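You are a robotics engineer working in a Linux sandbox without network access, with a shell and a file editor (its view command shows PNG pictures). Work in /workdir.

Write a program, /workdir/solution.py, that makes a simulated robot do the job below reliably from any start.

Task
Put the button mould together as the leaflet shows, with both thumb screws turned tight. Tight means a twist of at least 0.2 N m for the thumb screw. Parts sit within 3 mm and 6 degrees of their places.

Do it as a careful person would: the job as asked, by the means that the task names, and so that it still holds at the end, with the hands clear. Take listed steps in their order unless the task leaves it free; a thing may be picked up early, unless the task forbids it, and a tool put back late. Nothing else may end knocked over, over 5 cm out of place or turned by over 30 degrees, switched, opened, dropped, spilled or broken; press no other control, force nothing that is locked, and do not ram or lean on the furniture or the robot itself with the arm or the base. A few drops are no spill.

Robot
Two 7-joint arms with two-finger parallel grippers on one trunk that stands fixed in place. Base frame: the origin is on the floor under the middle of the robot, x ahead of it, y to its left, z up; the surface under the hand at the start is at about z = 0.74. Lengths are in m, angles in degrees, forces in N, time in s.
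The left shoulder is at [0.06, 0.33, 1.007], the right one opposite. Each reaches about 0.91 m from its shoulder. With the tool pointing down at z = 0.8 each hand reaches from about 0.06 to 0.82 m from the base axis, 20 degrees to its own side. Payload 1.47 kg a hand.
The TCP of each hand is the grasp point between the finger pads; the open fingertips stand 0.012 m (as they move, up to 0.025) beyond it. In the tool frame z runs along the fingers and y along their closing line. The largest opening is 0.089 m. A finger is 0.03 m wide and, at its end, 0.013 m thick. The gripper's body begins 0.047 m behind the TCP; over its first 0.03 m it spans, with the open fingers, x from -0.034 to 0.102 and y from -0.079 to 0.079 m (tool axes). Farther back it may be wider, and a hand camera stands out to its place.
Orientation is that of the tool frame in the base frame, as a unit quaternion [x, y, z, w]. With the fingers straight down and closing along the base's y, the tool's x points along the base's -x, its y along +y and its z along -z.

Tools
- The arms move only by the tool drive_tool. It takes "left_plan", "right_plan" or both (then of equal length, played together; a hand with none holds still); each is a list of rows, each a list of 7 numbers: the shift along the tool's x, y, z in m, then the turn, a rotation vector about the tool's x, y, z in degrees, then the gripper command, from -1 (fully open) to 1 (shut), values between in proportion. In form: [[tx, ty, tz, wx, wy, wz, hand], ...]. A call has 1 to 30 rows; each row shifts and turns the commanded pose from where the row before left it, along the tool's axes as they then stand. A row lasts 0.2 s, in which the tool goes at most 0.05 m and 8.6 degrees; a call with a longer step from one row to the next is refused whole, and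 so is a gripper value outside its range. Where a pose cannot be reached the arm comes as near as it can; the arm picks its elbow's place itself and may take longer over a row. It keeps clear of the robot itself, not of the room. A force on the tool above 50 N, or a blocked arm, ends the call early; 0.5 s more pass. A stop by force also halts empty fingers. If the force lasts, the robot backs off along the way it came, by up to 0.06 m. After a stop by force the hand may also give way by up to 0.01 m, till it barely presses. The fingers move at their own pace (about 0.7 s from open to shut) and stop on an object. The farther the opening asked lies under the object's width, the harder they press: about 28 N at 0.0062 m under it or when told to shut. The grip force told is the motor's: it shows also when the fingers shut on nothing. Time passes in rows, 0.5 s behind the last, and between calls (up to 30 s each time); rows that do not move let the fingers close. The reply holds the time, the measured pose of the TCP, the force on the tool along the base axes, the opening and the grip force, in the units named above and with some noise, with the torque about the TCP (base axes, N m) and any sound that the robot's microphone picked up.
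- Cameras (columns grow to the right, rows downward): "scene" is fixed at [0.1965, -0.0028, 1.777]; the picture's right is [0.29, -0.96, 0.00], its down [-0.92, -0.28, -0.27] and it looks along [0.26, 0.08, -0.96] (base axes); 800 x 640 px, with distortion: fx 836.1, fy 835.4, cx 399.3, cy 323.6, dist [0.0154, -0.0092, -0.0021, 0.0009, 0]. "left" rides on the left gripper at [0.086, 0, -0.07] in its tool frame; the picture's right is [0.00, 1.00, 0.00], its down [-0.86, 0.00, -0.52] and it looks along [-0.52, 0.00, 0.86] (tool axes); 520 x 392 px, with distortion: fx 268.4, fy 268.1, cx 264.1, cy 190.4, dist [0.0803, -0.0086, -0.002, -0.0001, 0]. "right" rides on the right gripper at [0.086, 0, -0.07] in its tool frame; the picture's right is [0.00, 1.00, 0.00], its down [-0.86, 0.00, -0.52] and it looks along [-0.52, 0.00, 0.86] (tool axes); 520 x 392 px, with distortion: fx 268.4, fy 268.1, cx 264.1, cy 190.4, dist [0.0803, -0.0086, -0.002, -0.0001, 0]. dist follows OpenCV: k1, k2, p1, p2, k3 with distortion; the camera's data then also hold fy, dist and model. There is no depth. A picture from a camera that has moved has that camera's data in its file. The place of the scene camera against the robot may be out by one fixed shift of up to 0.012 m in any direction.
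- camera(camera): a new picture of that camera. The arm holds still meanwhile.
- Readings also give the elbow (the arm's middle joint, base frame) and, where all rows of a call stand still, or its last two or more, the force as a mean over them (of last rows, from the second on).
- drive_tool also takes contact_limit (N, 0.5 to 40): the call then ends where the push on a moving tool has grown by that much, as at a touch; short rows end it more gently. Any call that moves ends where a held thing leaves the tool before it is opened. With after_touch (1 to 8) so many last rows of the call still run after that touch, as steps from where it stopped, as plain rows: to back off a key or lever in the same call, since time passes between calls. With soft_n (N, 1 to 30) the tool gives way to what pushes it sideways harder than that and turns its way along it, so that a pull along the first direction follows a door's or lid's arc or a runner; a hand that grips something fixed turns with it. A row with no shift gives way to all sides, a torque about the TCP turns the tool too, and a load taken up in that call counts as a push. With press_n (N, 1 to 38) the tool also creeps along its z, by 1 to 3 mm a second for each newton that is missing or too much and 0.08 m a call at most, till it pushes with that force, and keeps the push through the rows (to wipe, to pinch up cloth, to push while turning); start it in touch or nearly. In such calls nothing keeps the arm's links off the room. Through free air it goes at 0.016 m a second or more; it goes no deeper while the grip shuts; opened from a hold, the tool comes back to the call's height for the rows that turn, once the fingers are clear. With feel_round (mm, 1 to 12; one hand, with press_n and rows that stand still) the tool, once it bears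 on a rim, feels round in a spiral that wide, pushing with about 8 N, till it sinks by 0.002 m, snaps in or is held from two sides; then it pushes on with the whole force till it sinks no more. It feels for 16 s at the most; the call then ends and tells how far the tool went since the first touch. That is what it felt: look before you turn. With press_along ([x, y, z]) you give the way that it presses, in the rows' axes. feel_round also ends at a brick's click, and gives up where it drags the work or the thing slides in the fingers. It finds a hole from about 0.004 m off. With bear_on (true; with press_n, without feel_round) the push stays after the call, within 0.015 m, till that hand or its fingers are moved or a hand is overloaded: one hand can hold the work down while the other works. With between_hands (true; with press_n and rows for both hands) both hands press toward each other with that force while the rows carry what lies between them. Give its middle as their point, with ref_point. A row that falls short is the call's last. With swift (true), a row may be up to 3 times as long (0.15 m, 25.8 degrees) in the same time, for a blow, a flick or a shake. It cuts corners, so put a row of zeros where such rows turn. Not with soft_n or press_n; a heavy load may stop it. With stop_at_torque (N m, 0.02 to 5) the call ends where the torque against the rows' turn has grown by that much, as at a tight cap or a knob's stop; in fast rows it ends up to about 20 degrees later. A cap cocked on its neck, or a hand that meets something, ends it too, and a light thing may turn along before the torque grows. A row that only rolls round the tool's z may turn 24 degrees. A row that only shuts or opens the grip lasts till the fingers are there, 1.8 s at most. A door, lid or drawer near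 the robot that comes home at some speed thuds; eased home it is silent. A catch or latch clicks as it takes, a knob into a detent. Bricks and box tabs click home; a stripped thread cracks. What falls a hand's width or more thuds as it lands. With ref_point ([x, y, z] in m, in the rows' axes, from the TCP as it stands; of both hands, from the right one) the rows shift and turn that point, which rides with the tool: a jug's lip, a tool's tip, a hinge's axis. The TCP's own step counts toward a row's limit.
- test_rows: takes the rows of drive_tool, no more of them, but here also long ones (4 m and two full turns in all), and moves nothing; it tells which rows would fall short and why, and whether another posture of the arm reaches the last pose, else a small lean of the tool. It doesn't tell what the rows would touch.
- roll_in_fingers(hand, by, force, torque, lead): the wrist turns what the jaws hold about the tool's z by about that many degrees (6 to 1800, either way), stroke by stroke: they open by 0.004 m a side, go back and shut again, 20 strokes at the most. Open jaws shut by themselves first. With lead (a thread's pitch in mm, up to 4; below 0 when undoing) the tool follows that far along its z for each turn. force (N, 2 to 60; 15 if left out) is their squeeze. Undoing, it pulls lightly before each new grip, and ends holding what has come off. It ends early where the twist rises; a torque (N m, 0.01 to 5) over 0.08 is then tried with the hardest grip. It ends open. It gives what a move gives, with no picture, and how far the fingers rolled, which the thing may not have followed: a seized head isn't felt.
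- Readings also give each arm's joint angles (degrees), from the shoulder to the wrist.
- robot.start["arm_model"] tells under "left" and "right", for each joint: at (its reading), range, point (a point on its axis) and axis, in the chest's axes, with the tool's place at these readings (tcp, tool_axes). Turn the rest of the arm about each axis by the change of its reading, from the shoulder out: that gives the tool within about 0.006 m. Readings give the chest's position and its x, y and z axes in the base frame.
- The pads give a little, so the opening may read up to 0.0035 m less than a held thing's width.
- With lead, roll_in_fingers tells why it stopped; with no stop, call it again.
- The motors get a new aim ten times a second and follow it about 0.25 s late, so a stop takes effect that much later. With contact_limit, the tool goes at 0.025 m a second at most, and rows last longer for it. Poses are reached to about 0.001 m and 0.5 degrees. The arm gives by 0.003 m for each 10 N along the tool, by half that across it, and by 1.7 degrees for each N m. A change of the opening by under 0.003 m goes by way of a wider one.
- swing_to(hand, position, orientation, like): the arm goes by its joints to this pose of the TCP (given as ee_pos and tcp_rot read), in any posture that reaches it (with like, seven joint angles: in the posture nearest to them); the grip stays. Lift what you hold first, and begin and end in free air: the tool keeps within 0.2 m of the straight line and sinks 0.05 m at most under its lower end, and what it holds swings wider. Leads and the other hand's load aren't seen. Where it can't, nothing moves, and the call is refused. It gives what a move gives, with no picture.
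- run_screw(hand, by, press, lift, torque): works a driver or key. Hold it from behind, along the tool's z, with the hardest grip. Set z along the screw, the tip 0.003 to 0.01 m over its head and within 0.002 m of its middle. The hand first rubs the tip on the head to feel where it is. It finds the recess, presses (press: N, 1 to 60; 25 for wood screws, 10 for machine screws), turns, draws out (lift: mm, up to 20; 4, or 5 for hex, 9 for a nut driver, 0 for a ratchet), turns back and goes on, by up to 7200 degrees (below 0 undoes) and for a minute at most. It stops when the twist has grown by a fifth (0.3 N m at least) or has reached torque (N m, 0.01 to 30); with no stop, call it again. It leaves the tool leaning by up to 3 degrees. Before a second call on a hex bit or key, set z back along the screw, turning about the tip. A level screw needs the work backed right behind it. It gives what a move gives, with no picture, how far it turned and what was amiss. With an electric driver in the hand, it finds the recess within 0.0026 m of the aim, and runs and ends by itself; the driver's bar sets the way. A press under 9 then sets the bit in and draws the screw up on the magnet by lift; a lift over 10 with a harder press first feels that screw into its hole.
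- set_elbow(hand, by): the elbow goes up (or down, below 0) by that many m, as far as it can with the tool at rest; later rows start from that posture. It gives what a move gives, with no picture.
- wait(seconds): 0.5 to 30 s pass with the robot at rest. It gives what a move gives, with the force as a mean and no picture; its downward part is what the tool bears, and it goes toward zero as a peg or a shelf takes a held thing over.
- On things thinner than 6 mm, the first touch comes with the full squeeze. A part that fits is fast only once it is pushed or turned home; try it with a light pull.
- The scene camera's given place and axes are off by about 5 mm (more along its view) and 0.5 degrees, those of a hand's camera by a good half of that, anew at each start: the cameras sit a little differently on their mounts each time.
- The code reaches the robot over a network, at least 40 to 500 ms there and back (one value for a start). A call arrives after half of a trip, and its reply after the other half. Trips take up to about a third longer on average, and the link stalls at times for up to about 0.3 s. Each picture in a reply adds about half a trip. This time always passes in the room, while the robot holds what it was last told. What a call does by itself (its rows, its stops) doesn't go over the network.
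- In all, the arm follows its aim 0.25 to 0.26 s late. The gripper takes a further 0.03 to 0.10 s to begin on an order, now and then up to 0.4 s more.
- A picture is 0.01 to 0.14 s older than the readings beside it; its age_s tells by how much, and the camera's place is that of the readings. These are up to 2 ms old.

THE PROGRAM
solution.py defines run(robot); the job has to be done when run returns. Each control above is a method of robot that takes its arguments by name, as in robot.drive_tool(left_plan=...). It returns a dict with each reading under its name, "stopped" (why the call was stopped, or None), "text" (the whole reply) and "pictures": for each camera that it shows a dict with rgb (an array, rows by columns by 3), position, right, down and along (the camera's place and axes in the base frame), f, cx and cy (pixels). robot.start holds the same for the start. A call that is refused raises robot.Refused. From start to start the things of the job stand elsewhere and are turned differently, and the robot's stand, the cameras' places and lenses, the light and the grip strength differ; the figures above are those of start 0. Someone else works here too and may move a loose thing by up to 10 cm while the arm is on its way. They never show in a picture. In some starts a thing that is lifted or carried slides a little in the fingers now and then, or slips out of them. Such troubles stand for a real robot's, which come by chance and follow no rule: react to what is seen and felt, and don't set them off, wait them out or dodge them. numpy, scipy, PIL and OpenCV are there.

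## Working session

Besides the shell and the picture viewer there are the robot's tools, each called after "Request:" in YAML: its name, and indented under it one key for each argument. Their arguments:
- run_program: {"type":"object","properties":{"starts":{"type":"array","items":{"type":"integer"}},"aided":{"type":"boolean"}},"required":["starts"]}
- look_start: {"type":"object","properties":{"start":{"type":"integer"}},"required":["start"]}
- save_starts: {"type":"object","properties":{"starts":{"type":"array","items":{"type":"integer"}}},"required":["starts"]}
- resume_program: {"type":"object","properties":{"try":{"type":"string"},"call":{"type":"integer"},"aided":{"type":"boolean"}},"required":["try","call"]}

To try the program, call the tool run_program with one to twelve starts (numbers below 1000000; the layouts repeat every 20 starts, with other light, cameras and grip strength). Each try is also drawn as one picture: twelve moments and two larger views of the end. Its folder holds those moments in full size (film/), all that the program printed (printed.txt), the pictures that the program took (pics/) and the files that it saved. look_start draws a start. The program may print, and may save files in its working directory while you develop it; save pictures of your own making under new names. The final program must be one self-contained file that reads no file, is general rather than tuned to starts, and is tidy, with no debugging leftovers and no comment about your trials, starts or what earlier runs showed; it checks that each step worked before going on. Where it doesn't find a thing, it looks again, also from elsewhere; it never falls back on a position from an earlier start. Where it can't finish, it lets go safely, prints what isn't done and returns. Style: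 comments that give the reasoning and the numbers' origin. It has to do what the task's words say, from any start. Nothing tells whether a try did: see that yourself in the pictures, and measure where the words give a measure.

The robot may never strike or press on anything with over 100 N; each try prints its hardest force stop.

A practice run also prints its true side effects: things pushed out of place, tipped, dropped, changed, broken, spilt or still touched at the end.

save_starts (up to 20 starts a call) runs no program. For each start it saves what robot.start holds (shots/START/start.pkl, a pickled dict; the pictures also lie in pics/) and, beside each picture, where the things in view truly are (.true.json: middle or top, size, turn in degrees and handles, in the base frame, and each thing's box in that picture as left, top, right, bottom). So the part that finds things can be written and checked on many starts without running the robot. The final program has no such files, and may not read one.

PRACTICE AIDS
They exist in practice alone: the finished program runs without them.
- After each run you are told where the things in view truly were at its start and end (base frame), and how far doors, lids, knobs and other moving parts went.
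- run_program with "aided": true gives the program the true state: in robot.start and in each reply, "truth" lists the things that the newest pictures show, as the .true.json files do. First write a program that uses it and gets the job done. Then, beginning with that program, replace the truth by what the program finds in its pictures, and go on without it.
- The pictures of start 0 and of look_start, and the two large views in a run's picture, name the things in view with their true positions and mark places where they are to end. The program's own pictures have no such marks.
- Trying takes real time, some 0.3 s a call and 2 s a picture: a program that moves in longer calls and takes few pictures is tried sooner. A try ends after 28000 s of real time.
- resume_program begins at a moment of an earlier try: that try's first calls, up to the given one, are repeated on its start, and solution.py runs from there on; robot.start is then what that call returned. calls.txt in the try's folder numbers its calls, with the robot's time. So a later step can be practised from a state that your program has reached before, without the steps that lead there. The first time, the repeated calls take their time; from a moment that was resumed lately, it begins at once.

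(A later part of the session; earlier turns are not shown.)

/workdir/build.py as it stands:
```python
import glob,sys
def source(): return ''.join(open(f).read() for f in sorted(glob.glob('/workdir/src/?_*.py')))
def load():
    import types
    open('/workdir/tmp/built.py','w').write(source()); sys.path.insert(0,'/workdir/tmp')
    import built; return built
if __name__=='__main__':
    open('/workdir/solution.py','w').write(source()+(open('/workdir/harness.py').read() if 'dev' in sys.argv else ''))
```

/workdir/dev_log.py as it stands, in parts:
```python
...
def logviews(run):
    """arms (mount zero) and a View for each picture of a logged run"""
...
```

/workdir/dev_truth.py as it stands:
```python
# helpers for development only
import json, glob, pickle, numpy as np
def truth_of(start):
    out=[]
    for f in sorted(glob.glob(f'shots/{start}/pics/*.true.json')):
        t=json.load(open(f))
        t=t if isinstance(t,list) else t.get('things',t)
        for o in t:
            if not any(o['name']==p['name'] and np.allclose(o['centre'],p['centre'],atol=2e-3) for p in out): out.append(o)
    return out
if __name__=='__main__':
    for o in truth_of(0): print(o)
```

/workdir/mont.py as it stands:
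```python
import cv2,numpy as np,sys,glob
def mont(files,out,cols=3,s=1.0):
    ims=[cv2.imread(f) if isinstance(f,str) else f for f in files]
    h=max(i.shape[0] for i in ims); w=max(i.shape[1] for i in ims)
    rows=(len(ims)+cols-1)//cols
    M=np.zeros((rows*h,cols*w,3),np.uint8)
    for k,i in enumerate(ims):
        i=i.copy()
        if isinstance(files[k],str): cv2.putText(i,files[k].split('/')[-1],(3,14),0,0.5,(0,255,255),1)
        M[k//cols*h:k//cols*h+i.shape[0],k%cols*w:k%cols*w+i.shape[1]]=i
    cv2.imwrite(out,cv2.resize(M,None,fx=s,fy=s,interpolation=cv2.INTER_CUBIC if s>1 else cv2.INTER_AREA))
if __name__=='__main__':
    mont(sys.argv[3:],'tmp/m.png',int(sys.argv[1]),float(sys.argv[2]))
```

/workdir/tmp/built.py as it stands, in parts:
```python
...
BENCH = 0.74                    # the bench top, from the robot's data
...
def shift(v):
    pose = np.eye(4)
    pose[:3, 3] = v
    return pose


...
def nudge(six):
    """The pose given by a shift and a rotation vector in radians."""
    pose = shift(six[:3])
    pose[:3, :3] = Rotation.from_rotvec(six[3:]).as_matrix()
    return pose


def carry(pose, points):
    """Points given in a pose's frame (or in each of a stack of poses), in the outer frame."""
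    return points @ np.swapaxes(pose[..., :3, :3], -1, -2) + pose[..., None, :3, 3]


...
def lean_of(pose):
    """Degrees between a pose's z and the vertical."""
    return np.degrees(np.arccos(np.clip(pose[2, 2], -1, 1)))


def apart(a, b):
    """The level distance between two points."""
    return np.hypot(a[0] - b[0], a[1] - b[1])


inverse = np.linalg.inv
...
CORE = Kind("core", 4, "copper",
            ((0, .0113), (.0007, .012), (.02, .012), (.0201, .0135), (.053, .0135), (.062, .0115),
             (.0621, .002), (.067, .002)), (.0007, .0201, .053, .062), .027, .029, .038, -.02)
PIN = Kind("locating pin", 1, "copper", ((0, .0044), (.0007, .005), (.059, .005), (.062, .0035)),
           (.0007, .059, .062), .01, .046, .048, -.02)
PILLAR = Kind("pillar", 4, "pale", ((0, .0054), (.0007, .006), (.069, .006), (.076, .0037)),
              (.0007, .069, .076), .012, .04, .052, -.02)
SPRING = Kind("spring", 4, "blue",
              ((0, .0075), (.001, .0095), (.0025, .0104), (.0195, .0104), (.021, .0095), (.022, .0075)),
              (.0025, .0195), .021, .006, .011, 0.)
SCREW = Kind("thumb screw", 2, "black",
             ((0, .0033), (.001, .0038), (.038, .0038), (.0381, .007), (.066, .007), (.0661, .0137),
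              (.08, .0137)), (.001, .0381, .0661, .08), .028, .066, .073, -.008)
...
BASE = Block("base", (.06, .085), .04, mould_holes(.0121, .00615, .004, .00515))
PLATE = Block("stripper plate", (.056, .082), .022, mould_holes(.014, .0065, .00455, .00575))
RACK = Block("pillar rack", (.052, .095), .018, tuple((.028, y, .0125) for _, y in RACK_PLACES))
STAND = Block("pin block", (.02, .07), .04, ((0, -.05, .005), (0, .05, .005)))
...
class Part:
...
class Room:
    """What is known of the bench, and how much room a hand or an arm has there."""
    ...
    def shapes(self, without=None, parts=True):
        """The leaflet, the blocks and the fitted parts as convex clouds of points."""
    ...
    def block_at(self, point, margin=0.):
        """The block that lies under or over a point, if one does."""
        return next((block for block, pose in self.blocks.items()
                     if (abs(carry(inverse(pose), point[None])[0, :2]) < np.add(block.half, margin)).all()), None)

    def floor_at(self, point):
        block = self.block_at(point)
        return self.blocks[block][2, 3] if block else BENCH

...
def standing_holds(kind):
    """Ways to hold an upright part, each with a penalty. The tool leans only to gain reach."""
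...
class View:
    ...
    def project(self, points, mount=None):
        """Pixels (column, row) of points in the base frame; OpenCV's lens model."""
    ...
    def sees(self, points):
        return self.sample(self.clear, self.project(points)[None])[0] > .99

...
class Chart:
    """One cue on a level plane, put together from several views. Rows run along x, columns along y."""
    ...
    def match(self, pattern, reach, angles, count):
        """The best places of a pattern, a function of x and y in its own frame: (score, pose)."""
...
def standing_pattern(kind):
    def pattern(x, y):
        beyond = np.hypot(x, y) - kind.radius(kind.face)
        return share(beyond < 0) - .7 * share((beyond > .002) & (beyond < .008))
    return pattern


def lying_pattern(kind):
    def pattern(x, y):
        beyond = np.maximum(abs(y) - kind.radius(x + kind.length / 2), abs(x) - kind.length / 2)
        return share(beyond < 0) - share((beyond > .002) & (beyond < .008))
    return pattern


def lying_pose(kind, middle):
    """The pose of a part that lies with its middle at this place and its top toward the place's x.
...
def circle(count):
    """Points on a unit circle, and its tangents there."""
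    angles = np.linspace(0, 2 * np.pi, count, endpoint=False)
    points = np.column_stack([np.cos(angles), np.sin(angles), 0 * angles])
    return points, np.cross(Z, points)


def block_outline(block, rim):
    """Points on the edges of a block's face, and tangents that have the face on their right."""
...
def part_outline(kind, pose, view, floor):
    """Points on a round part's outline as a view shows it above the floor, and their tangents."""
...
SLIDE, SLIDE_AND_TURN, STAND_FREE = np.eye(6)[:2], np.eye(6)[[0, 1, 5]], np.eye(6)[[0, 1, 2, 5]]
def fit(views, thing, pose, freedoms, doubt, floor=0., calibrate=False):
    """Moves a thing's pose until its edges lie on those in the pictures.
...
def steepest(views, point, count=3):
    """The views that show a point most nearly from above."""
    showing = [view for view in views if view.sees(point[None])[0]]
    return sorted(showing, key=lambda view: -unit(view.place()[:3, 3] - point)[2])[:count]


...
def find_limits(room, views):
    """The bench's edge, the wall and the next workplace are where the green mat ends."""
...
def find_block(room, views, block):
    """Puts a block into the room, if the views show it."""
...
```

Request:
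run_program:
  starts: [23,24,25,26,29,30,34,35]

```text
start 23: the program ran to its end; ended at 46 s after 29 calls; force stops 0; side effects: none; picture: runs/012_start23/film.png
truly, at the start (base frame, m): guide pillar middle [0.346, 0.294, 0.778], turned 99.0 degrees; copper core middle [0.523, 0.363, 0.773], turned 64.0 degrees; die spring middle [0.479, 0.301, 0.751], turned -170.0 degrees; guide pillar middle [0.353, 0.247, 0.778], turned 99.0 degrees; copper core middle [0.59, 0.048, 0.773], turned -56.0 degrees; die spring middle [0.625, 0.339, 0.751], turned 50.0 degrees; guide pillar middle [0.36, 0.201, 0.778], turned 99.0 degrees; copper core middle [0.292, -0.107, 0.773], turned -179.0 degrees; die spring middle [0.538, 0.096, 0.751], turned 112.0 degrees; guide pillar middle [0.367, 0.154, 0.778], turned 99.0 degrees; copper core middle [0.598, -0.041, 0.773], turned 155.0 degrees; die spring middle [0.269, 0.319, 0.751], turned -177.0 degrees; brass locating pin middle [0.535, -0.103, 0.771], turned 86.0 degrees; stripper plate middle [0.357, -0.316, 0.777], turned -89.0 degrees; thumb screw middle [0.581, 0.143, 0.75], turned -180.0 degrees; thumb screw middle [0.514, 0.179, 0.75], turned -33.0 degrees
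truly, at the end (base frame, m): copper core middle [0.523, 0.363, 0.773], turned 64.0 degrees; copper core middle [0.59, 0.048, 0.773], turned -56.0 degrees; die spring middle [0.625, 0.339, 0.751], turned 50.0 degrees; guide pillar middle [0.36, 0.201, 0.778], turned 99.0 degrees; copper core middle [0.292, -0.107, 0.773], turned -179.0 degrees; die spring middle [0.538, 0.096, 0.751], turned 112.0 degrees; guide pillar middle [0.367, 0.154, 0.778], turned 99.0 degrees; copper core middle [0.598, -0.041, 0.773], turned 155.0 degrees; die spring middle [0.269, 0.319, 0.751], turned -177.0 degrees; brass locating pin middle [0.535, -0.103, 0.771], turned 86.0 degrees; stripper plate middle [0.357, -0.316, 0.777], turned -89.0 degrees; thumb screw middle [0.581, 0.143, 0.75], turned -180.0 degrees; mould block middle [0.401, -0.01, 0.76], turned -90.0 degrees; parts block middle [0.535, -0.103, 0.76], turned -94.0 degrees; parts block middle [0.384, 0.229, 0.749], turned -81.0 degrees; plate rest middle [0.357, -0.316, 0.747], turned -89.0 degrees
right 3 [389.95 -10.07] 0.18 0.99 [-2.98 -0.53 -3.71 -1.39  7.56 -2.21]
left 3 [389.93 -10.02] 0.05 1.0 [ 2.46 -0.52 -0.18 -0.46  0.32 -6.73]
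calls 29 sim 46.1 real 57 cpu 7

start 24: the program ran to its end; ended at 47 s after 27 calls; force stops 0; side effects: none; picture: runs/012_start24/film.png
truly, at the start (base frame, m): guide pillar middle [0.533, 0.292, 0.778], turned 84.0 degrees; copper core middle [0.686, 0.225, 0.773], turned 46.0 degrees; die spring middle [0.695, 0.084, 0.751], turned -24.0 degrees; guide pillar middle [0.528, 0.245, 0.778], turned 84.0 degrees; copper core middle [0.676, 0.166, 0.773], turned -171.0 degrees; die spring middle [0.559, 0.356, 0.751], turned -33.0 degrees; guide pillar middle [0.524, 0.198, 0.778], turned 84.0 degrees; copper core middle [0.664, 0.287, 0.773], turned -37.0 degrees; die spring middle [0.607, 0.374, 0.751], turned -163.0 degrees; guide pillar middle [0.519, 0.152, 0.778], turned 84.0 degrees; copper core middle [0.763, 0.0, 0.773], turned -103.0 degrees; die spring middle [0.455, 0.386, 0.751], turned 61.0 degrees; brass locating pin middle [0.678, -0.13, 0.771], turned 93.0 degrees; stripper plate middle [0.557, -0.315, 0.777], turned -66.0 degrees; thumb screw middle [0.442, 0.189, 0.75], turned -32.0 degrees; thumb screw middle [0.494, -0.157, 0.75], turned -63.0 degrees
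truly, at the end (base frame, m): guide pillar middle [0.533, 0.292, 0.778], turned 84.0 degrees; copper core middle [0.686, 0.225, 0.773], turned 46.0 degrees; die spring middle [0.695, 0.084, 0.751], turned -24.0 degrees; guide pillar middle [0.528, 0.245, 0.778], turned 84.0 degrees; copper core middle [0.676, 0.166, 0.773], turned -171.0 degrees; die spring middle [0.559, 0.356, 0.751], turned -33.0 degrees; guide pillar middle [0.524, 0.198, 0.778], turned 84.0 degrees; copper core middle [0.664, 0.287, 0.773], turned -37.0 degrees; die spring middle [0.607, 0.374, 0.751], turned -163.0 degrees; guide pillar middle [0.519, 0.152, 0.778], turned 84.0 degrees; copper core middle [0.763, 0.0, 0.773], turned -103.0 degrees; die spring middle [0.455, 0.386, 0.751], turned 61.0 degrees; stripper plate middle [0.557, -0.315, 0.777], turned -66.0 degrees; thumb screw middle [0.442, 0.189, 0.75], turned -32.0 degrees; thumb screw middle [0.494, -0.157, 0.75], turned -63.0 degrees; mould block middle [0.551, -0.01, 0.76], turned -90.0 degrees
right 3 [540.02 -10.18] -0.22 1.0 [-1.5  -2.03 -0.03 -1.61 -1.28  0.52]
left 3 [540.   -10.19] 0.03 1.0 [ 0.66  0.03 -0.16  0.54 -0.6  -3.74]
calls 27 sim 46.8 real 52 cpu 5

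start 25: the program ran to its end; ended at 50 s after 28 calls; force stops 0; side effects: none; picture: runs/012_start25/film.png
truly, at the start (base frame, m): guide pillar middle [0.322, 0.38, 0.778], turned 90.0 degrees; copper core middle [0.306, 0.173, 0.773], turned -124.0 degrees; die spring middle [0.462, 0.217, 0.751], turned 164.0 degrees; guide pillar middle [0.322, 0.333, 0.778], turned 90.0 degrees; copper core middle [0.46, 0.313, 0.773], turned 99.0 degrees; die spring middle [0.368, 0.17, 0.751], turned -140.0 degrees; guide pillar middle [0.322, 0.286, 0.778], turned 90.0 degrees; copper core middle [0.262, 0.264, 0.773], turned 122.0 degrees; die spring middle [0.472, 0.158, 0.751], turned 109.0 degrees; guide pillar middle [0.322, 0.239, 0.778], turned 90.0 degrees; copper core middle [0.522, 0.345, 0.773], turned -162.0 degrees; die spring middle [0.246, 0.16, 0.751], turned 54.0 degrees; brass locating pin middle [0.473, 0.021, 0.771], turned 85.0 degrees; stripper plate middle [0.471, -0.169, 0.777], turned -101.0 degrees; thumb screw middle [0.521, 0.181, 0.75], turned 161.0 degrees; thumb screw middle [0.539, 0.021, 0.75], turned 10.0 degrees
truly, at the end (base frame, m): copper core middle [0.262, 0.264, 0.773], turned 122.0 degrees; die spring middle [0.246, 0.16, 0.751], turned 54.0 degrees; brass locating pin middle [0.473, 0.021, 0.771], turned 85.0 degrees; stripper plate middle [0.471, -0.169, 0.777], turned -101.0 degrees; thumb screw middle [0.521, 0.181, 0.75], turned 161.0 degrees; thumb screw middle [0.539, 0.021, 0.75], turned 10.0 degrees; mould block middle [0.351, 0.04, 0.76], turned -90.0 degrees; parts block middle [0.473, 0.021, 0.76], turned -95.0 degrees; plate rest middle [0.471, -0.169, 0.747], turned -101.0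 degrees; empty jug shell middle [0.474, -0.552, 0.84], turned -70.0 degrees; tip cushion middle [0.3, -0.535, 0.747], turned 90.0 degrees; leaflet middle [0.712, 0.057, 0.873], turned -82.0 degrees; centring ring middle [0.305, -0.65, 0.746], turned -60.0 degrees
right 3 [340.17  39.97] 0.38 0.99 [ 1.66  0.63 -3.09 -0.83  2.69 -4.58]
left 3 [339.7   40.01] 0.03 1.0 [-2.14  0.49 -4.99  1.58  2.14  4.06]
calls 28 sim 49.3 real 54 cpu 5

start 26: the program ran to its end; ended at 41 s after 27 calls; force stops 0; side effects: none; picture: runs/012_start26/film.png
truly, at the start (base frame, m): guide pillar middle [0.322, 0.33, 0.778], turned 90.0 degrees; copper core middle [0.237, 0.179, 0.773], turned 116.0 degrees; die spring middle [0.433, 0.17, 0.751], turned 15.0 degrees; guide pillar middle [0.322, 0.283, 0.778], turned 90.0 degrees; copper core middle [0.487, 0.108, 0.773], turned -77.0 degrees; die spring middle [0.519, 0.155, 0.751], turned 85.0 degrees; guide pillar middle [0.322, 0.236, 0.778], turned 90.0 degrees; copper core middle [0.565, 0.226, 0.773], turned -36.0 degrees; die spring middle [0.25, 0.108, 0.751], turned -33.0 degrees; guide pillar middle [0.322, 0.189, 0.778], turned 90.0 degrees; copper core middle [0.225, 0.264, 0.773], turned -106.0 degrees; die spring middle [0.304, 0.126, 0.751], turned 160.0 degrees; brass locating pin middle [0.518, -0.055, 0.771], turned 70.0 degrees; stripper plate middle [0.318, -0.304, 0.777], turned -115.0 degrees; thumb screw middle [0.555, 0.304, 0.75], turned -171.0 degrees; thumb screw middle [0.243, -0.124, 0.75], turned -164.0 degrees
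truly, at the end (base frame, m): copper core middle [0.237, 0.179, 0.773], turned 116.0 degrees; guide pillar middle [0.322, 0.283, 0.778], turned 90.0 degrees; copper core middle [0.487, 0.108, 0.773], turned -77.0 degrees; die spring middle [0.519, 0.155, 0.751], turned 85.0 degrees; guide pillar middle [0.322, 0.236, 0.778], turned 90.0 degrees; copper core middle [0.565, 0.226, 0.773], turned -36.0 degrees; die spring middle [0.25, 0.108, 0.751], turned -33.0 degrees; guide pillar middle [0.322, 0.189, 0.778], turned 90.0 degrees; copper core middle [0.225, 0.264, 0.773], turned -106.0 degrees; die spring middle [0.304, 0.126, 0.751], turned 160.0 degrees; brass locating pin middle [0.518, -0.055, 0.771], turned 70.0 degrees; stripper plate middle [0.318, -0.304, 0.777], turned -115.0 degrees; thumb screw middle [0.555, 0.304, 0.75], turned -171.0 degrees; thumb screw middle [0.243, -0.124, 0.75], turned -164.0 degrees; mould block middle [0.351, -0.01, 0.76], turned -90.0 degrees; parts block middle [0.518, -0.055, 0.76], turned -110.0 degrees
right 3 [339.93  -9.94] 0.03 0.99 [ 2.97  3.31  1.17 -3.45  6.15  2.34]
left 3 [339.98  -9.94] -0.04 0.98 [-1.2   0.47 -4.21 -1.26  1.9   1.08]
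calls 27 sim 40.5 real 52 cpu 7

start 29: the program ran to its end; ended at 51 s after 28 calls; force stops 0; side effects: none; picture: runs/012_start29/film.png
truly, at the start (base frame, m): guide pillar middle [0.311, 0.385, 0.778], turned 91.0 degrees; die spring middle [0.424, 0.219, 0.751], turned -69.0 degrees; guide pillar middle [0.312, 0.338, 0.778], turned 91.0 degrees; copper core middle [0.506, 0.259, 0.773], turned 133.0 degrees; die spring middle [0.553, 0.203, 0.751], turned 47.0 degrees; guide pillar middle [0.313, 0.291, 0.778], turned 91.0 degrees; copper core middle [0.642, 0.329, 0.773], turned -48.0 degrees; die spring middle [0.226, 0.335, 0.751], turned -175.0 degrees; guide pillar middle [0.314, 0.244, 0.778], turned 91.0 degrees; copper core middle [0.295, 0.191, 0.773], turned 148.0 degrees; die spring middle [0.612, 0.386, 0.751], turned -164.0 degrees; brass locating pin middle [0.468, 0.0, 0.771], turned 85.0 degrees; stripper plate middle [0.372, -0.199, 0.777], turned -118.0 degrees; thumb screw middle [0.553, 0.089, 0.75], turned 28.0 degrees; thumb screw middle [0.544, -0.03, 0.75], turned 131.0 degrees; parts block middle [0.468, 0.0, 0.76], turned -95.0 degrees
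truly, at the end (base frame, m): guide pillar middle [0.311, 0.385, 0.778], turned 91.0 degrees; copper core middle [0.232, 0.445, 0.773], turned 105.0 degrees; die spring middle [0.424, 0.219, 0.751], turned -69.0 degrees; guide pillar middle [0.312, 0.338, 0.778], turned 91.0 degrees; copper core middle [0.506, 0.259, 0.773], turned 133.0 degrees; guide pillar middle [0.313, 0.291, 0.778], turned 91.0 degrees; copper core middle [0.642, 0.329, 0.773], turned -48.0 degrees; die spring middle [0.226, 0.335, 0.751], turned -175.0 degrees; guide pillar middle [0.314, 0.244, 0.778], turned 91.0 degrees; copper core middle [0.295, 0.191, 0.773], turned 148.0 degrees; brass locating pin middle [0.468, 0.0, 0.771], turned 85.0 degrees; stripper plate middle [0.372, -0.199, 0.777], turned -118.0 degrees; thumb screw middle [0.544, -0.03, 0.75], turned 131.0 degrees; mould block middle [0.351, 0.04, 0.76], turned -90.0 degrees; parts block middle [0.468, 0.0, 0.76], turned -95.0 degrees; plate rest middle [0.372, -0.199, 0.747], turned -118.0 degrees
right 3 [339.95  40.16] 0.22 1.0 [-0.36  0.81 -1.29 -6.95  1.07  1.97]
left 3 [339.77  39.85] -0.08 1.0 [ 0.51 -3.82  0.24 -2.54 -5.88  1.28]
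calls 28 sim 50.2 real 60 cpu 6

start 30: the program ran to its end; ended at 44 s after 28 calls; force stops 0; side effects: none; picture: runs/012_start30/film.png
truly, at the start (base frame, m): guide pillar middle [0.552, 0.314, 0.778], turned 112.0 degrees; copper core middle [0.799, 0.271, 0.773], turned 43.0 degrees; die spring middle [0.742, 0.419, 0.751], turned 18.0 degrees; guide pillar middle [0.569, 0.27, 0.778], turned 112.0 degrees; copper core middle [0.443, 0.392, 0.773], turned 62.0 degrees; die spring middle [0.774, 0.219, 0.751], turned 37.0 degrees; guide pillar middle [0.586, 0.226, 0.778], turned 112.0 degrees; copper core middle [0.626, 0.423, 0.773], turned 115.0 degrees; die spring middle [0.681, 0.413, 0.751], turned -6.0 degrees; guide pillar middle [0.604, 0.183, 0.778], turned 112.0 degrees; copper core middle [0.487, 0.207, 0.773], turned 152.0 degrees; die spring middle [0.445, 0.286, 0.751], turned -138.0 degrees; brass locating pin middle [0.667, 0.041, 0.771], turned 91.0 degrees; stripper plate middle [0.662, -0.291, 0.777], turned -60.0 degrees; thumb screw middle [0.737, 0.112, 0.75], turned -167.0 degrees; thumb screw middle [0.433, 0.101, 0.75], turned -16.0 degrees
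truly, at the end (base frame, m): guide pillar middle [0.552, 0.314, 0.778], turned 112.0 degrees; copper core middle [0.799, 0.271, 0.773], turned 43.0 degrees; die spring middle [0.742, 0.419, 0.751], turned 18.0 degrees; guide pillar middle [0.569, 0.27, 0.778], turned 112.0 degrees; copper core middle [0.443, 0.392, 0.773], turned 62.0 degrees; die spring middle [0.774, 0.219, 0.751], turned 37.0 degrees; guide pillar middle [0.586, 0.226, 0.778], turned 112.0 degrees; copper core middle [0.626, 0.423, 0.773], turned 115.0 degrees; die spring middle [0.681, 0.413, 0.751], turned -6.0 degrees; guide pillar middle [0.604, 0.183, 0.778], turned 112.0 degrees; copper core middle [0.487, 0.207, 0.773], turned 152.0 degrees; die spring middle [0.445, 0.286, 0.751], turned -138.0 degrees; brass locating pin middle [0.667, 0.041, 0.771], turned 91.0 degrees; stripper plate middle [0.662, -0.291, 0.777], turned -60.0 degrees; thumb screw middle [0.737, 0.112, 0.75], turned -167.0 degrees; thumb screw middle [0.433, 0.101, 0.75], turned -16.0 degrees
right 3 [539.97  -9.89] -0.09 1.0 [-2.46 -0.3   7.42 -2.8   2.26  5.82]
left 3 [539.92  -9.74] 0.12 0.96 [ 2.19 -1.34  3.42 -3.33 -2.11  4.98]
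calls 28 sim 43.5 real 50 cpu 6

start 34: the program ran to its end; ended at 51 s after 28 calls; force stops 0; side effects: none; picture: runs/012_start34/film.png
truly, at the start (base frame, m): guide pillar middle [0.372, 0.33, 0.778], turned 90.0 degrees; copper core middle [0.495, 0.334, 0.773], turned 27.0 degrees; die spring middle [0.483, 0.21, 0.751], turned -94.0 degrees; guide pillar middle [0.372, 0.283, 0.778], turned 90.0 degrees; copper core middle [0.509, 0.155, 0.773], turned 93.0 degrees; die spring middle [0.667, 0.382, 0.751], turned 112.0 degrees; guide pillar middle [0.372, 0.236, 0.778], turned 90.0 degrees; copper core middle [0.413, 0.428, 0.773], turned 110.0 degrees; die spring middle [0.547, 0.254, 0.751], turned 143.0 degrees; guide pillar middle [0.372, 0.189, 0.778], turned 90.0 degrees; copper core middle [0.515, 0.42, 0.773], turned -34.0 degrees; die spring middle [0.309, 0.231, 0.751], turned -84.0 degrees; brass locating pin middle [0.522, -0.034, 0.771], turned 85.0 degrees; stripper plate middle [0.459, -0.291, 0.777], turned -55.0 degrees; thumb screw middle [0.387, -0.145, 0.75], turned 91.0 degrees; thumb screw middle [0.378, 0.123, 0.75], turned -93.0 degrees
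truly, at the end (base frame, m): guide pillar middle [0.372, 0.33, 0.778], turned 90.0 degrees; copper core middle [0.495, 0.334, 0.773], turned 27.0 degrees; die spring middle [0.483, 0.21, 0.751], turned -94.0 degrees; guide pillar middle [0.372, 0.283, 0.778], turned 90.0 degrees; copper core middle [0.509, 0.155, 0.773], turned 93.0 degrees; guide pillar middle [0.372, 0.236, 0.778], turned 90.0 degrees; copper core middle [0.413, 0.428, 0.773], turned 110.0 degrees; die spring middle [0.547, 0.254, 0.751], turned 143.0 degrees; guide pillar middle [0.372, 0.189, 0.778], turned 90.0 degrees; copper core middle [0.515, 0.42, 0.773], turned -34.0 degrees; die spring middle [0.309, 0.231, 0.751], turned -84.0 degrees; brass locating pin middle [0.522, -0.034, 0.771], turned 85.0 degrees; stripper plate middle [0.459, -0.291, 0.777], turned -55.0 degrees; thumb screw middle [0.387, -0.145, 0.75], turned 91.0 degrees; thumb screw middle [0.378, 0.123, 0.75], turned -93.0 degrees; mould block middle [0.401, -0.01, 0.76], turned -90.0 degrees
right 3 [389.77 -10.09] 0.05 0.98 [ 2.49 -0.13 -4.16 -0.85 -0.63  3.79]
left 3 [389.71  -9.96] 0.08 1.0 [ 0.05  0.26  3.08 -0.57  5.71  2.09]
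calls 28 sim 49.9 real 55 cpu 5

start 35: the program ran to its end; ended at 42 s after 28 calls; force stops 0; side effects: none; picture: runs/012_start35/film.png
truly, at the start (base frame, m): guide pillar middle [0.508, 0.359, 0.778], turned 104.0 degrees; copper core middle [0.648, 0.131, 0.773], turned -1.0 degrees; die spring middle [0.803, 0.341, 0.751], turned 45.0 degrees; guide pillar middle [0.519, 0.313, 0.778], turned 104.0 degrees; copper core middle [0.676, 0.379, 0.773], turned -42.0 degrees; die spring middle [0.441, 0.276, 0.751], turned -141.0 degrees; guide pillar middle [0.53, 0.268, 0.778], turned 104.0 degrees; copper core middle [0.734, 0.144, 0.773], turned -59.0 degrees; die spring middle [0.498, 0.145, 0.751], turned -111.0 degrees; guide pillar middle [0.541, 0.222, 0.778], turned 104.0 degrees; copper core middle [0.751, 0.074, 0.773], turned 125.0 degrees; die spring middle [0.707, -0.104, 0.751], turned 40.0 degrees; brass locating pin middle [0.678, 0.005, 0.771], turned 96.0 degrees; stripper plate middle [0.528, -0.285, 0.777], turned -109.0 degrees; thumb screw middle [0.681, -0.218, 0.75], turned -175.0 degrees; thumb screw middle [0.556, -0.15, 0.75], turned -105.0 degrees
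truly, at the end (base frame, m): guide pillar middle [0.508, 0.359, 0.778], turned 104.0 degrees; copper core middle [0.648, 0.131, 0.773], turned -1.0 degrees; die spring middle [0.803, 0.341, 0.751], turned 45.0 degrees; guide pillar middle [0.519, 0.313, 0.778], turned 104.0 degrees; copper core middle [0.676, 0.379, 0.773], turned -42.0 degrees; die spring middle [0.441, 0.276, 0.751], turned -141.0 degrees; guide pillar middle [0.53, 0.268, 0.778], turned 104.0 degrees; copper core middle [0.734, 0.144, 0.773], turned -59.0 degrees; die spring middle [0.498, 0.145, 0.751], turned -111.0 degrees; guide pillar middle [0.541, 0.222, 0.778], turned 104.0 degrees; copper core middle [0.751, 0.074, 0.773], turned 125.0 degrees; die spring middle [0.707, -0.104, 0.751], turned 40.0 degrees; brass locating pin middle [0.678, 0.005, 0.771], turned 96.0 degrees; stripper plate middle [0.528, -0.285, 0.777], turned -109.0 degrees; thumb screw middle [0.681, -0.218, 0.75], turned -175.0 degrees; thumb screw middle [0.556, -0.15, 0.75], turned -105.0 degrees
right 3 [540.05  -9.73] -0.1 1.0 [ 0.96 -0.89 -0.52 -2.25 -7.28 -2.35]
left 3 [540.14  -9.78] 0.13 0.97 [ 0.2  -0.15 -2.22 -8.33  3.69 -6.04]
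calls 28 sim 42.0 real 55 cpu 7
```

```bash
ls /workdir/runs | tail -8
```

```text
012_start23
012_start24
012_start25
012_start26
012_start29
012_start30
012_start34
012_start35
```

```bash
cd /workdir && cat >> src/g_find.py <<'E'


def measure(room, views, part, doubt):
    """The part as the views show it near where it is thought to be."""
    pose, score = fit(views, part.kind, part.pose, SLIDE if part.stands else SLIDE_AND_TURN, doubt,
                      room.floor_at(part.middle) + .001)
    return Part(part.kind, pose, score)


def guesses(room, views, kind, standing):
    """Parts that the colours suggest, standing or lying on the bench."""
    height = kind.face if standing else kind.width / 2
    taller = [shape for shape in room.shapes() if shape[:, 2].max() > BENCH + height]
    chart = Chart(views, kind.cue, height, room.window, .002, taller)
    if standing:
        places = chart.match(standing_pattern(kind), .024, [0], kind.count + 3)
    else:
        places = chart.match(lying_pattern(kind), kind.length / 2 + .012, range(0, 360, 8), kind.count + 3)
    return [(score, Part(kind, shift((*place[:2, 3], BENCH)) if standing else lying_pose(kind, place)))
            for score, place in places if not room.block_at(place[:3, 3])]
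E
cat > dev_world.py <<'E'
from dev_log import *
from built import *
from dev_truth import truth_of
import os, json
os.chdir('/workdir')
np.set_printoptions(precision=2,suppress=True,linewidth=200)
def P(p): return f"({p[0,3]*1000:.1f},{p[1,3]*1000:.1f},{np.degrees(np.arctan2(p[1,0],p[0,0])):.1f})"
def world(run):
    """calibrated views and the room's blocks of a logged run (first 12 pictures)"""
    arms,V=logviews(run); room=Room(list(arms.values())); f=f'tmp/world_{run}.pkl'
    if os.path.exists(f):
        d=pickle.load(open(f,'rb'))
        for h,a in arms.items(): a.mount=d['mount'][h]
        room.front,room.wall,room.neighbour,room.leaflet=d['lim']; room.blocks={b:d['blocks'][b.name] for b in (BASE,PLATE,RACK,STAND) if b.name in d['blocks']}
        return room,V
    find_limits(room,V[:6]); find_block(room,V[:6],BASE)
    for a in arms.values(): fit([v for v in V[:12] if v.arm is a],BASE,room.blocks[BASE],SLIDE_AND_TURN,.008,calibrate=True)
    room.blocks[BASE],_=fit(V[6:12],BASE,room.blocks[BASE],SLIDE_AND_TURN,.002)
    for b in (PLATE,RACK,STAND): find_block(room,V[:6],b)
    pickle.dump(dict(mount={h:a.mount for h,a in arms.items()},lim=(room.front,room.wall,room.neighbour,room.leaflet),blocks={b.name:p for b,p in room.blocks.items()}),open(f,'wb'))
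    return room,V
NAMES={'copper core':CORE,'die spring':SPRING,'guide pillar':PILLAR,'brass locating pin':PIN,'thumb screw':SCREW}
def truth(start):
    T=truth_of(start%20+20)
    for o in truth_of(start%20):
        if not any(o['name']==p['name'] and np.allclose(o['centre'],p['centre'],atol=6e-3) for p in T): T.append(o)
    return T
RUNS=[f'012_start{s}' for s in (23,24,25,26,29,30,34,35)]
E
cat > tmp/t10.py <<'E'
import sys; sys.path.insert(0,'/workdir')
from dev_world import *
import time
for r in RUNS:
    room,V=world(r); T=truth(int(r.split('start')[1])); print(r,{b.name:P(p) for b,p in room.blocks.items()})
    for kind,st in ((CORE,1),(SPRING,1),(SCREW,0),(CORE,0),(SPRING,0),(PILLAR,1),(PILLAR,0),(PIN,1),(PIN,0),(SCREW,1)):
        t=time.time(); out=[]
        for sc,g in guesses(room,V[:6],kind,st):
            if sc<.15: continue
            vs=steepest(V[:6],g.middle)
            if not vs: continue
            p=measure(room,vs,g,.004)
            d=min(apart(o['centre'],p.middle) for o in T if NAMES.get(o['name']) is kind)
            out.append(f"{sc:.2f}/{p.score:.2f}"+(f"*{d*1000:.1f}" if d<.01 else ''))
        print('  ',kind.name,'stand' if st else 'lie',' '.join(out),f'{time.time()-t:.1f}s')
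E
python3 tmp/t10.py
```

```text
012_start23 {'base': '(389.9,-10.0,0.1)', 'stripper plate': '(357.3,-315.7,1.4)', 'pillar rack': '(384.2,228.4,8.8)', 'pin block': '(534.8,-103.2,-4.5)'}
   core stand 0.92/0.83*0.2 0.90/0.86*0.9 0.86/0.86*0.9 0.48/0.18 0.41/0.15 0.39/0.87*0.9 1.1s
   spring stand 0.92/0.84*1.5 0.89/0.83*0.6 0.89/0.88*0.6 0.83/0.87*0.3 0.9s
   thumb screw lie 0.77/0.87*0.5 0.72/0.90*0.7 0.43/0.25 0.41/0.32 0.39/0.27 2.6s
   core lie 0.34/0.23*9.3 0.27/0.32*1.9 0.26/0.29 0.25/0.18 0.22/0.30 0.21/0.37 0.20/0.26*9.6 3.2s
   spring lie 0.92/0.61*2.7 0.89/0.55*0.4 0.86/0.69*1.0 0.85/0.55*3.3 1.7s
   pillar stand 0.89/0.32 0.81/0.26 0.79/0.26 0.79/0.25 0.79/0.19 0.77/0.10 0.8s
   pillar lie 0.53/0.41 0.51/0.40 0.50/0.33 0.47/0.42 0.44/0.41 0.43/0.45 0.43/0.34 2.1s
   locating pin stand 0.88/0.34 0.88/0.29 0.86/0.24 0.84/0.26 0.7s
   locating pin lie 0.24/0.21 0.22/0.16 0.22/0.26 0.20/0.17 1.8s
   thumb screw stand 0.60/0.10 0.58/0.13 0.48/0.13 0.7s
012_start24 {'base': '(540.0,-10.2,-0.1)', 'stripper plate': '(556.2,-315.6,24.2)', 'pillar rack': '(553.8,219.3,-5.7)', 'pin block': '(677.3,-130.6,2.5)'}
   core stand 0.94/0.86*0.4 0.92/0.88*0.2 0.89/0.94*0.6 0.45/0.88*0.3 0.36/0.18 0.35/0.19 0.26/0.08 1.2s
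   spring stand 0.86/0.85*0.6 0.86/0.91*0.3 0.84/0.85*0.2 0.83/0.90*0.9 1.1s
   thumb screw lie 0.71/0.94*0.4 0.70/0.90*0.5 0.43/0.37 0.43/0.27 0.42/0.29 2.2s
   core lie 0.43/0.41 0.41/0.27 0.37/0.32 0.31/0.18 0.31/0.31*9.9 0.28/0.22 0.27/0.29 2.5s
   spring lie 0.88/0.50*1.2 0.88/0.59*0.7 0.86/0.59*1.6 0.84/0.73*0.8 2.1s
   pillar stand 0.79/0.28 0.74/0.27 0.74/0.27 0.72/0.22 0.71/0.15 0.70/0.47 0.69/0.25 1.0s
   pillar lie 0.51/0.42 0.44/0.38 0.44/0.31 0.40/0.42 0.38/0.32 0.37/0.33 0.35/0.33 2.2s
   locating pin stand 0.83/0.27 0.82/0.18 0.77/0.21 0.76/0.33 0.6s
   locating pin lie 0.31/0.29 0.31/0.32 0.31/0.25 0.27/0.39 1.6s
   thumb screw stand 0.62/0.21 0.62/0.09 0.57/0.13 0.47/0.15 0.46/0.13 1.0s
012_start25 {'base': '(339.8,40.0,0.1)', 'stripper plate': '(471.4,-169.6,-11.0)', 'pillar rack': '(350.1,309.9,-0.1)', 'pin block': '(472.6,20.7,175.0)'}
   core stand 0.92/0.81*0.4 0.89/0.78*0.7 0.88/0.57 0.82/0.85*0.5 0.47/0.21 0.31/0.12 1.4s
   spring stand 0.90/0.79*0.4 0.89/0.90*0.6 0.85/0.87*0.9 0.83/0.84*0.8 1.0s
   thumb screw lie 0.69/0.69*0.2 0.68/0.91*1.0 0.43/0.25 0.39/0.23 0.39/0.29 2.4s
   core lie 0.49/0.29*8.4 0.46/0.22 0.41/0.40*9.5 0.36/0.17*5.9 0.36/0.35 0.31/0.14 0.30/0.28 2.9s
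   spring lie 0.88/0.54*1.5 0.88/0.68*2.6 0.86/0.74*1.2 0.85/0.58*2.9 2.1s
   pillar stand 0.89/0.21 0.88/0.22 0.88/0.34 0.82/0.14 0.82/0.21 0.81/0.22 0.81/0.16 1.3s
   pillar lie 0.49/0.30 0.42/0.16 0.35/0.49 0.35/0.25 0.35/0.31 0.33/0.37 0.31/0.39 3.2s
   locating pin stand 0.89/0.27 0.79/0.21 0.76/0.21 0.8s
   locating pin lie 0.37/0.34 0.37/0.36 0.35/0.45 0.31/0.36 2.1s
   thumb screw stand 0.69/0.19 0.69/0.19 0.68/0.24 0.66/0.17 0.61/0.18 1.3s
012_start26 {'base': '(339.9,-9.9,-0.0)', 'stripper plate': '(318.1,-303.3,-24.8)', 'pillar rack': '(350.4,260.0,-0.2)', 'pin block': '(517.8,-55.1,159.7)'}
   core stand 0.94/0.94*0.5 0.89/0.94*0.6 0.69/0.33 0.64/0.89*0.5 0.59/0.56 0.38/0.50*3.9 0.32/0.16 2.0s
   spring stand 0.89/0.80*0.4 0.87/0.82*0.9 0.86/0.82*0.5 0.83/0.88*0.1 1.0s
   thumb screw lie 0.75/0.92*0.3 0.63/0.75*0.9 0.45/0.34 0.44/0.31 0.44/0.37 1.8s
   core lie 0.31/0.36 0.29/0.48 0.28/0.19*8.2 0.26/0.20 0.24/0.27 0.23/0.38 0.22/0.19 3.4s
   spring lie 0.88/0.57*0.8 0.88/0.61*1.6 0.87/0.60*1.0 0.83/0.68*0.6 1.8s
   pillar stand 0.91/0.19 0.90/0.24 0.90/0.39 0.88/0.20 0.85/0.17 0.83/0.18 0.82/0.21 1.1s
   pillar lie 0.56/0.37 0.51/0.41 0.51/0.41 0.50/0.46 0.49/0.43 0.47/0.39 0.47/0.27 2.8s
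   locating pin stand 0.79/0.19 0.79/0.24 0.4s
   locating pin lie 0.32/0.21 0.26/0.32 0.23/0.35 0.22/0.17 1.5s
   thumb screw stand 0.72/0.19 0.72/0.20 0.71/0.26 0.69/0.24 0.68/0.17 1.1s
012_start29 {'base': '(339.9,40.0,0.1)', 'stripper plate': '(372.0,-199.6,-28.4)', 'pillar rack': '(340.9,315.3,1.1)', 'pin block': '(467.4,-0.0,175.2)'}
   core stand 0.92/0.74*0.3 0.85/0.96*0.3 0.74/0.89*0.8 0.46/0.34 0.35/0.15 0.35/0.14 1.3s
   spring stand 0.93/0.84*0.3 0.87/0.84*0.5 0.87/0.90*0.8 0.83/0.85*0.3 0.9s
   thumb screw lie 0.66/0.91*0.4 0.65/0.94*0.6 0.40/0.27 0.38/0.27 0.37/0.20 2.4s
   core lie 0.42/0.21*8.3 0.38/0.39 0.31/0.26 0.30/0.25*3.6 0.28/0.16*9.9 0.24/0.31 0.23/0.23 3.3s
   spring lie 0.93/0.78*1.6 0.90/0.68*0.4 0.85/0.65*1.4 0.84/0.57*2.5 2.6s
   pillar stand 0.90/0.21 0.89/0.21 0.88/0.16 0.81/0.16 0.81/0.18 0.81/0.20 1.4s
   pillar lie 0.53/0.24 0.52/0.30 0.48/0.46 0.47/0.25 0.46/0.28 0.45/0.34 0.45/0.17 3.0s
   locating pin stand 0.90/0.52 0.87/0.18 0.79/0.18 0.9s
   locating pin lie 0.41/0.31 0.34/0.25 0.31/0.11 0.26/0.25 2.1s
   thumb screw stand 0.78/0.18 0.77/0.18 0.76/0.18 0.75/0.20 0.65/0.17 0.9s
012_start30 {'base': '(539.9,-9.8,0.0)', 'stripper plate': '(662.1,-290.8,30.4)', 'pillar rack': '(602.5,259.2,21.7)', 'pin block': '(665.7,40.8,1.3)'}
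   core stand 0.91/0.87*1.7 0.89/0.91*1.2 0.87/0.84*0.6 0.57/0.87*0.6 0.43/0.19 0.42/0.16 0.34/0.06 1.4s
   spring stand 0.93/0.83*1.0 0.91/0.68*2.3 0.90/0.78*1.9 0.88/0.80*0.3 1.0s
   thumb screw lie 0.78/0.87*1.4 0.72/0.89*1.3 0.51/0.34 0.47/0.27 0.46/0.26 2.6s
   core lie 0.39/0.20 0.38/0.36 0.36/0.27*9.9 0.31/0.17 0.29/0.09 0.28/0.08 0.27/0.27 2.9s
   spring lie 0.92/0.58*0.8 0.90/0.69*2.7 0.89/0.74*1.9 0.86/0.55*0.8 1.6s
   pillar stand 0.91/0.29 0.87/0.31 0.82/0.27 0.77/0.21 0.74/0.29 0.74/0.26 0.73/0.21 1.5s
   pillar lie 0.77/0.42 0.77/0.42 0.74/0.40 0.73/0.43 0.72/0.36 0.72/0.42 0.72/0.39 1.8s
   locating pin stand 0.90/0.32 0.86/0.30 0.80/0.19 0.6s
   locating pin lie 0.64/0.43 0.63/0.41 0.61/0.35 0.60/0.35 1.2s
   thumb screw stand 0.65/0.12 0.57/0.15 0.54/0.09 0.52/0.12 0.49/0.14 0.8s
012_start34 {'base': '(389.7,-10.0,0.1)', 'stripper plate': '(458.5,-290.6,34.9)', 'pillar rack': '(399.3,259.7,0.0)', 'pin block': '(521.8,-33.0,175.2)'}
   core stand 0.89/0.81*1.1 0.87/0.89*0.8 0.87/0.85*2.0 0.86/0.93*1.1 0.37/0.32 0.34/0.19 0.32/0.17 1.1s
   spring stand 0.89/0.82*1.0 0.88/0.82*1.0 0.88/0.89*0.8 0.86/0.93*1.1 0.7s
   thumb screw lie 0.61/0.85*0.5 0.60/0.90*0.5 0.54/0.29 0.51/0.32 0.51/0.28 1.6s
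   core lie 0.39/0.32*6.8 0.37/0.23*8.8 0.37/0.37*10.0 0.27/0.43 0.22/0.17 0.21/0.36 0.21/0.23 2.4s
   spring lie 0.89/0.65*1.5 0.88/0.60*1.0 0.86/0.79*1.3 0.84/0.72*2.0 1.4s
   pillar stand 0.90/0.24 0.81/0.20 0.81/0.22 0.80/0.22 0.80/0.21 0.80/0.22 0.80/0.25 0.9s
   pillar lie 0.34/0.25 0.32/0.25 0.31/0.35 0.29/0.30 0.26/0.31 0.25/0.31 0.22/0.30 3.2s
   locating pin stand 0.81/0.26 0.77/0.17 0.76/0.29 0.76/0.20 0.6s
   locating pin lie 0.28/0.25 0.26/0.24 0.24/0.21 0.24/0.20 1.6s
   thumb screw stand 0.62/0.26 0.60/0.34 0.59/0.12 0.57/0.16 0.55/0.09 1.0s
012_start35 {'base': '(540.1,-9.7,0.0)', 'stripper plate': '(527.1,-284.7,-19.0)', 'pillar rack': '(551.0,297.3,13.8)', 'pin block': '(677.8,4.8,5.5)'}
   core stand 0.96/0.81*0.7 0.86/0.83*0.3 0.79/0.88*0.8 0.54/0.90*0.1 0.42/0.22 0.42/0.15 0.33/0.09 1.3s
   spring stand 0.88/0.82*1.2 0.86/0.85*1.2 0.85/0.82*0.8 0.82/0.87*1.0 1.0s
   thumb screw lie 0.64/0.97*0.5 0.53/0.82*0.2 0.42/0.26 0.42/0.22 0.41/0.23 2.5s
   core lie 0.47/0.42 0.37/0.29*2.3 0.36/0.14 0.34/0.13 0.31/0.25 0.31/0.14 0.30/0.19 3.1s
   spring lie 0.89/0.73*0.8 0.89/0.68*2.0 0.88/0.64*1.3 0.87/0.62*1.9 1.8s
   pillar stand 0.81/0.31 0.80/0.24 0.78/0.22 0.78/0.32 0.77/0.23 0.76/0.23 0.75/0.26 2.3s
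   pillar lie 0.55/0.25 0.54/0.43 0.51/0.38 0.49/0.22 0.49/0.41 0.49/0.22 0.47/0.40 2.5s
   locating pin stand 0.89/0.32 0.81/0.21 0.81/0.31 0.80/0.32 0.7s
   locating pin lie 0.38/0.38 0.36/0.41 0.35/0.38 0.35/0.40 1.5s
   thumb screw stand 0.63/0.09 0.59/0.17 0.56/0.10 0.52/0.29 0.50/0.19 1.0s
```

```bash
cd /workdir && cat > tmp/t11.py <<'E'
import sys; sys.path.insert(0,'/workdir')
from dev_world import *
from mont import mont
def draw(v,thing,pose,floor=0,S_=2,half=110):
    pts,_=block_outline(thing,True) if isinstance(thing,Block) else part_outline(thing,pose,v,floor)
    pts=carry(pose,pts); pts=pts[v.sees(pts)]
    uv=v.project(pts); c=np.array([264,250])
    M=np.array([[S_,0,S_*(half-c[0])],[0,S_,S_*(half-c[1])]],float)
    im=cv2.warpAffine(np.clip(v.rgb*1.3*(.6+.4*v.clear[...,None]),0,255).astype(np.uint8)[...,::-1],M,(2*half*S_,2*half*S_),flags=cv2.INTER_CUBIC)
    for p in (uv-c+half)*S_: cv2.circle(im,tuple(int(x) for x in p.round()),1,(0,0,255),-1)
    return im
if __name__=='__main__':
    arms,V=logviews('008_start0'); M=pickle.load(open('tmp/mounts0.pkl','rb'))
    for h in arms: arms[h].mount=M[h]
    ims=[]
    for i,kind,true in ((2,CORE,(.54,.133)),(8,CORE,(.565,.304)),(26,PIN,(.569,.005)),(32,PILLAR,(.433,.192)),(56,SPRING,(.341,.059)),(62,SPRING,(.573,.195))):
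        hold=list(standing_holds(kind))[0][1]
        for j in (i,i+1):
            v=V[j]; pose=v.tool@inverse(hold); R=v.tool[:3,:3]; fr=np.array([[*R[:,0],0,0,0],[*R[:,2],0,0,0],[0,0,0,*R[:,1]]])
            out=[]
            for d in ((0,0,0),(0,.004,0),(.003,0,0),(0,0,.1),(0,-.006,0)):
                mid=shift(Part(kind,pose).middle); p0=mid@nudge(np.array(d)@fr)@inverse(mid)@pose
                p,sc=fit([v],kind,p0,fr,.006); e=R.T@(p[:3,3]-pose[:3,3])*1000
                out.append(f"x{e[0]:+.1f} z{e[2]:+.1f} l{lean_of(p):.1f} s{sc:.2f}")
                if not any(d): ims.append(draw(v,kind,p))
            print(j,kind.name,' | '.join(out))
    mont(ims,'tmp/m.png',4,1)
E
python3 tmp/t11.py
```

```text
2 core x-0.4 z+1.8 l0.2 s0.96 | x-0.4 z+1.8 l0.3 s0.96 | x-0.4 z+1.8 l0.3 s0.96 | x-0.4 z+1.8 l0.3 s0.96 | x+7.3 z-11.4 l0.3 s0.36
3 core x-0.4 z+1.7 l0.3 s0.94 | x-0.4 z+1.7 l0.3 s0.94 | x-0.4 z+1.7 l0.3 s0.94 | x+4.9 z-0.7 l1.8 s0.74 | x+8.7 z-13.8 l0.4 s0.25
8 core x-0.2 z+2.9 l0.6 s0.94 | x-0.2 z+2.9 l0.6 s0.94 | x-0.2 z+2.9 l0.6 s0.94 | x-0.2 z+2.9 l0.6 s0.94 | x+1.1 z-8.0 l0.3 s0.45
9 core x-0.1 z+2.9 l0.7 s0.93 | x-0.1 z+2.9 l0.7 s0.93 | x-0.1 z+2.9 l0.7 s0.93 | x-0.1 z+2.9 l0.7 s0.93 | x+11.5 z-17.5 l0.3 s0.34
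26 locating pin x-0.5 z-1.3 l1.4 s0.88 | x-10.9 z+16.7 l0.0 s0.69 | x-0.4 z-1.4 l1.4 s0.88 | x+12.3 z-8.3 l3.6 s0.50 | x-0.4 z-1.5 l1.4 s0.88
27 locating pin x+2.8 z+0.5 l3.0 s0.94 | x+2.7 z+0.6 l3.0 s0.94 | x+2.8 z+0.5 l3.0 s0.94 | x+0.9 z+5.2 l13.0 s0.83 | x+0.9 z+5.2 l13.0 s0.83
32 pillar x+1.2 z+2.6 l2.8 s0.86 | x+1.2 z+2.6 l2.8 s0.86 | x+1.2 z+2.5 l2.8 s0.86 | x+1.4 z+2.4 l0.5 s0.79 | x+4.1 z-0.6 l12.3 s0.68
33 pillar x+0.8 z+3.6 l3.6 s0.75 | x+2.1 z+11.5 l6.0 s0.64 | x+7.2 z+0.9 l0.3 s0.63 | x+7.1 z+4.6 l20.2 s0.57 | x+2.2 z+1.7 l7.7 s0.73
56 spring x-1.6 z+0.9 l2.1 s0.92 | x-32.5 z+40.9 l0.2 s0.62 | x-1.4 z+0.8 l2.4 s0.94 | x+1.0 z-0.8 l11.0 s0.82 | x-21.6 z+12.7 l0.3 s0.60
57 spring x-1.2 z+0.5 l1.6 s0.86 | x-33.8 z+42.7 l0.4 s0.53 | x-33.7 z+42.5 l0.4 s0.52 | x+0.8 z-0.7 l9.1 s0.76 | x-42.1 z+35.6 l3.0 s0.60
62 spring x-14.8 z+13.1 l2.6 s0.69 | x-12.8 z+20.3 l1.2 s0.67 | x+3.9 z-4.0 l4.5 s0.89 | x-13.6 z+12.3 l5.5 s0.71 | x+0.5 z-8.3 l1.3 s0.56
63 spring x-15.6 z+13.3 l0.1 s0.71 | x-13.6 z+21.0 l1.0 s0.73 | x+3.3 z-3.8 l5.5 s0.92 | x+4.7 z-3.6 l5.4 s0.86 | x-15.6 z+13.3 l0.1 s0.71
```

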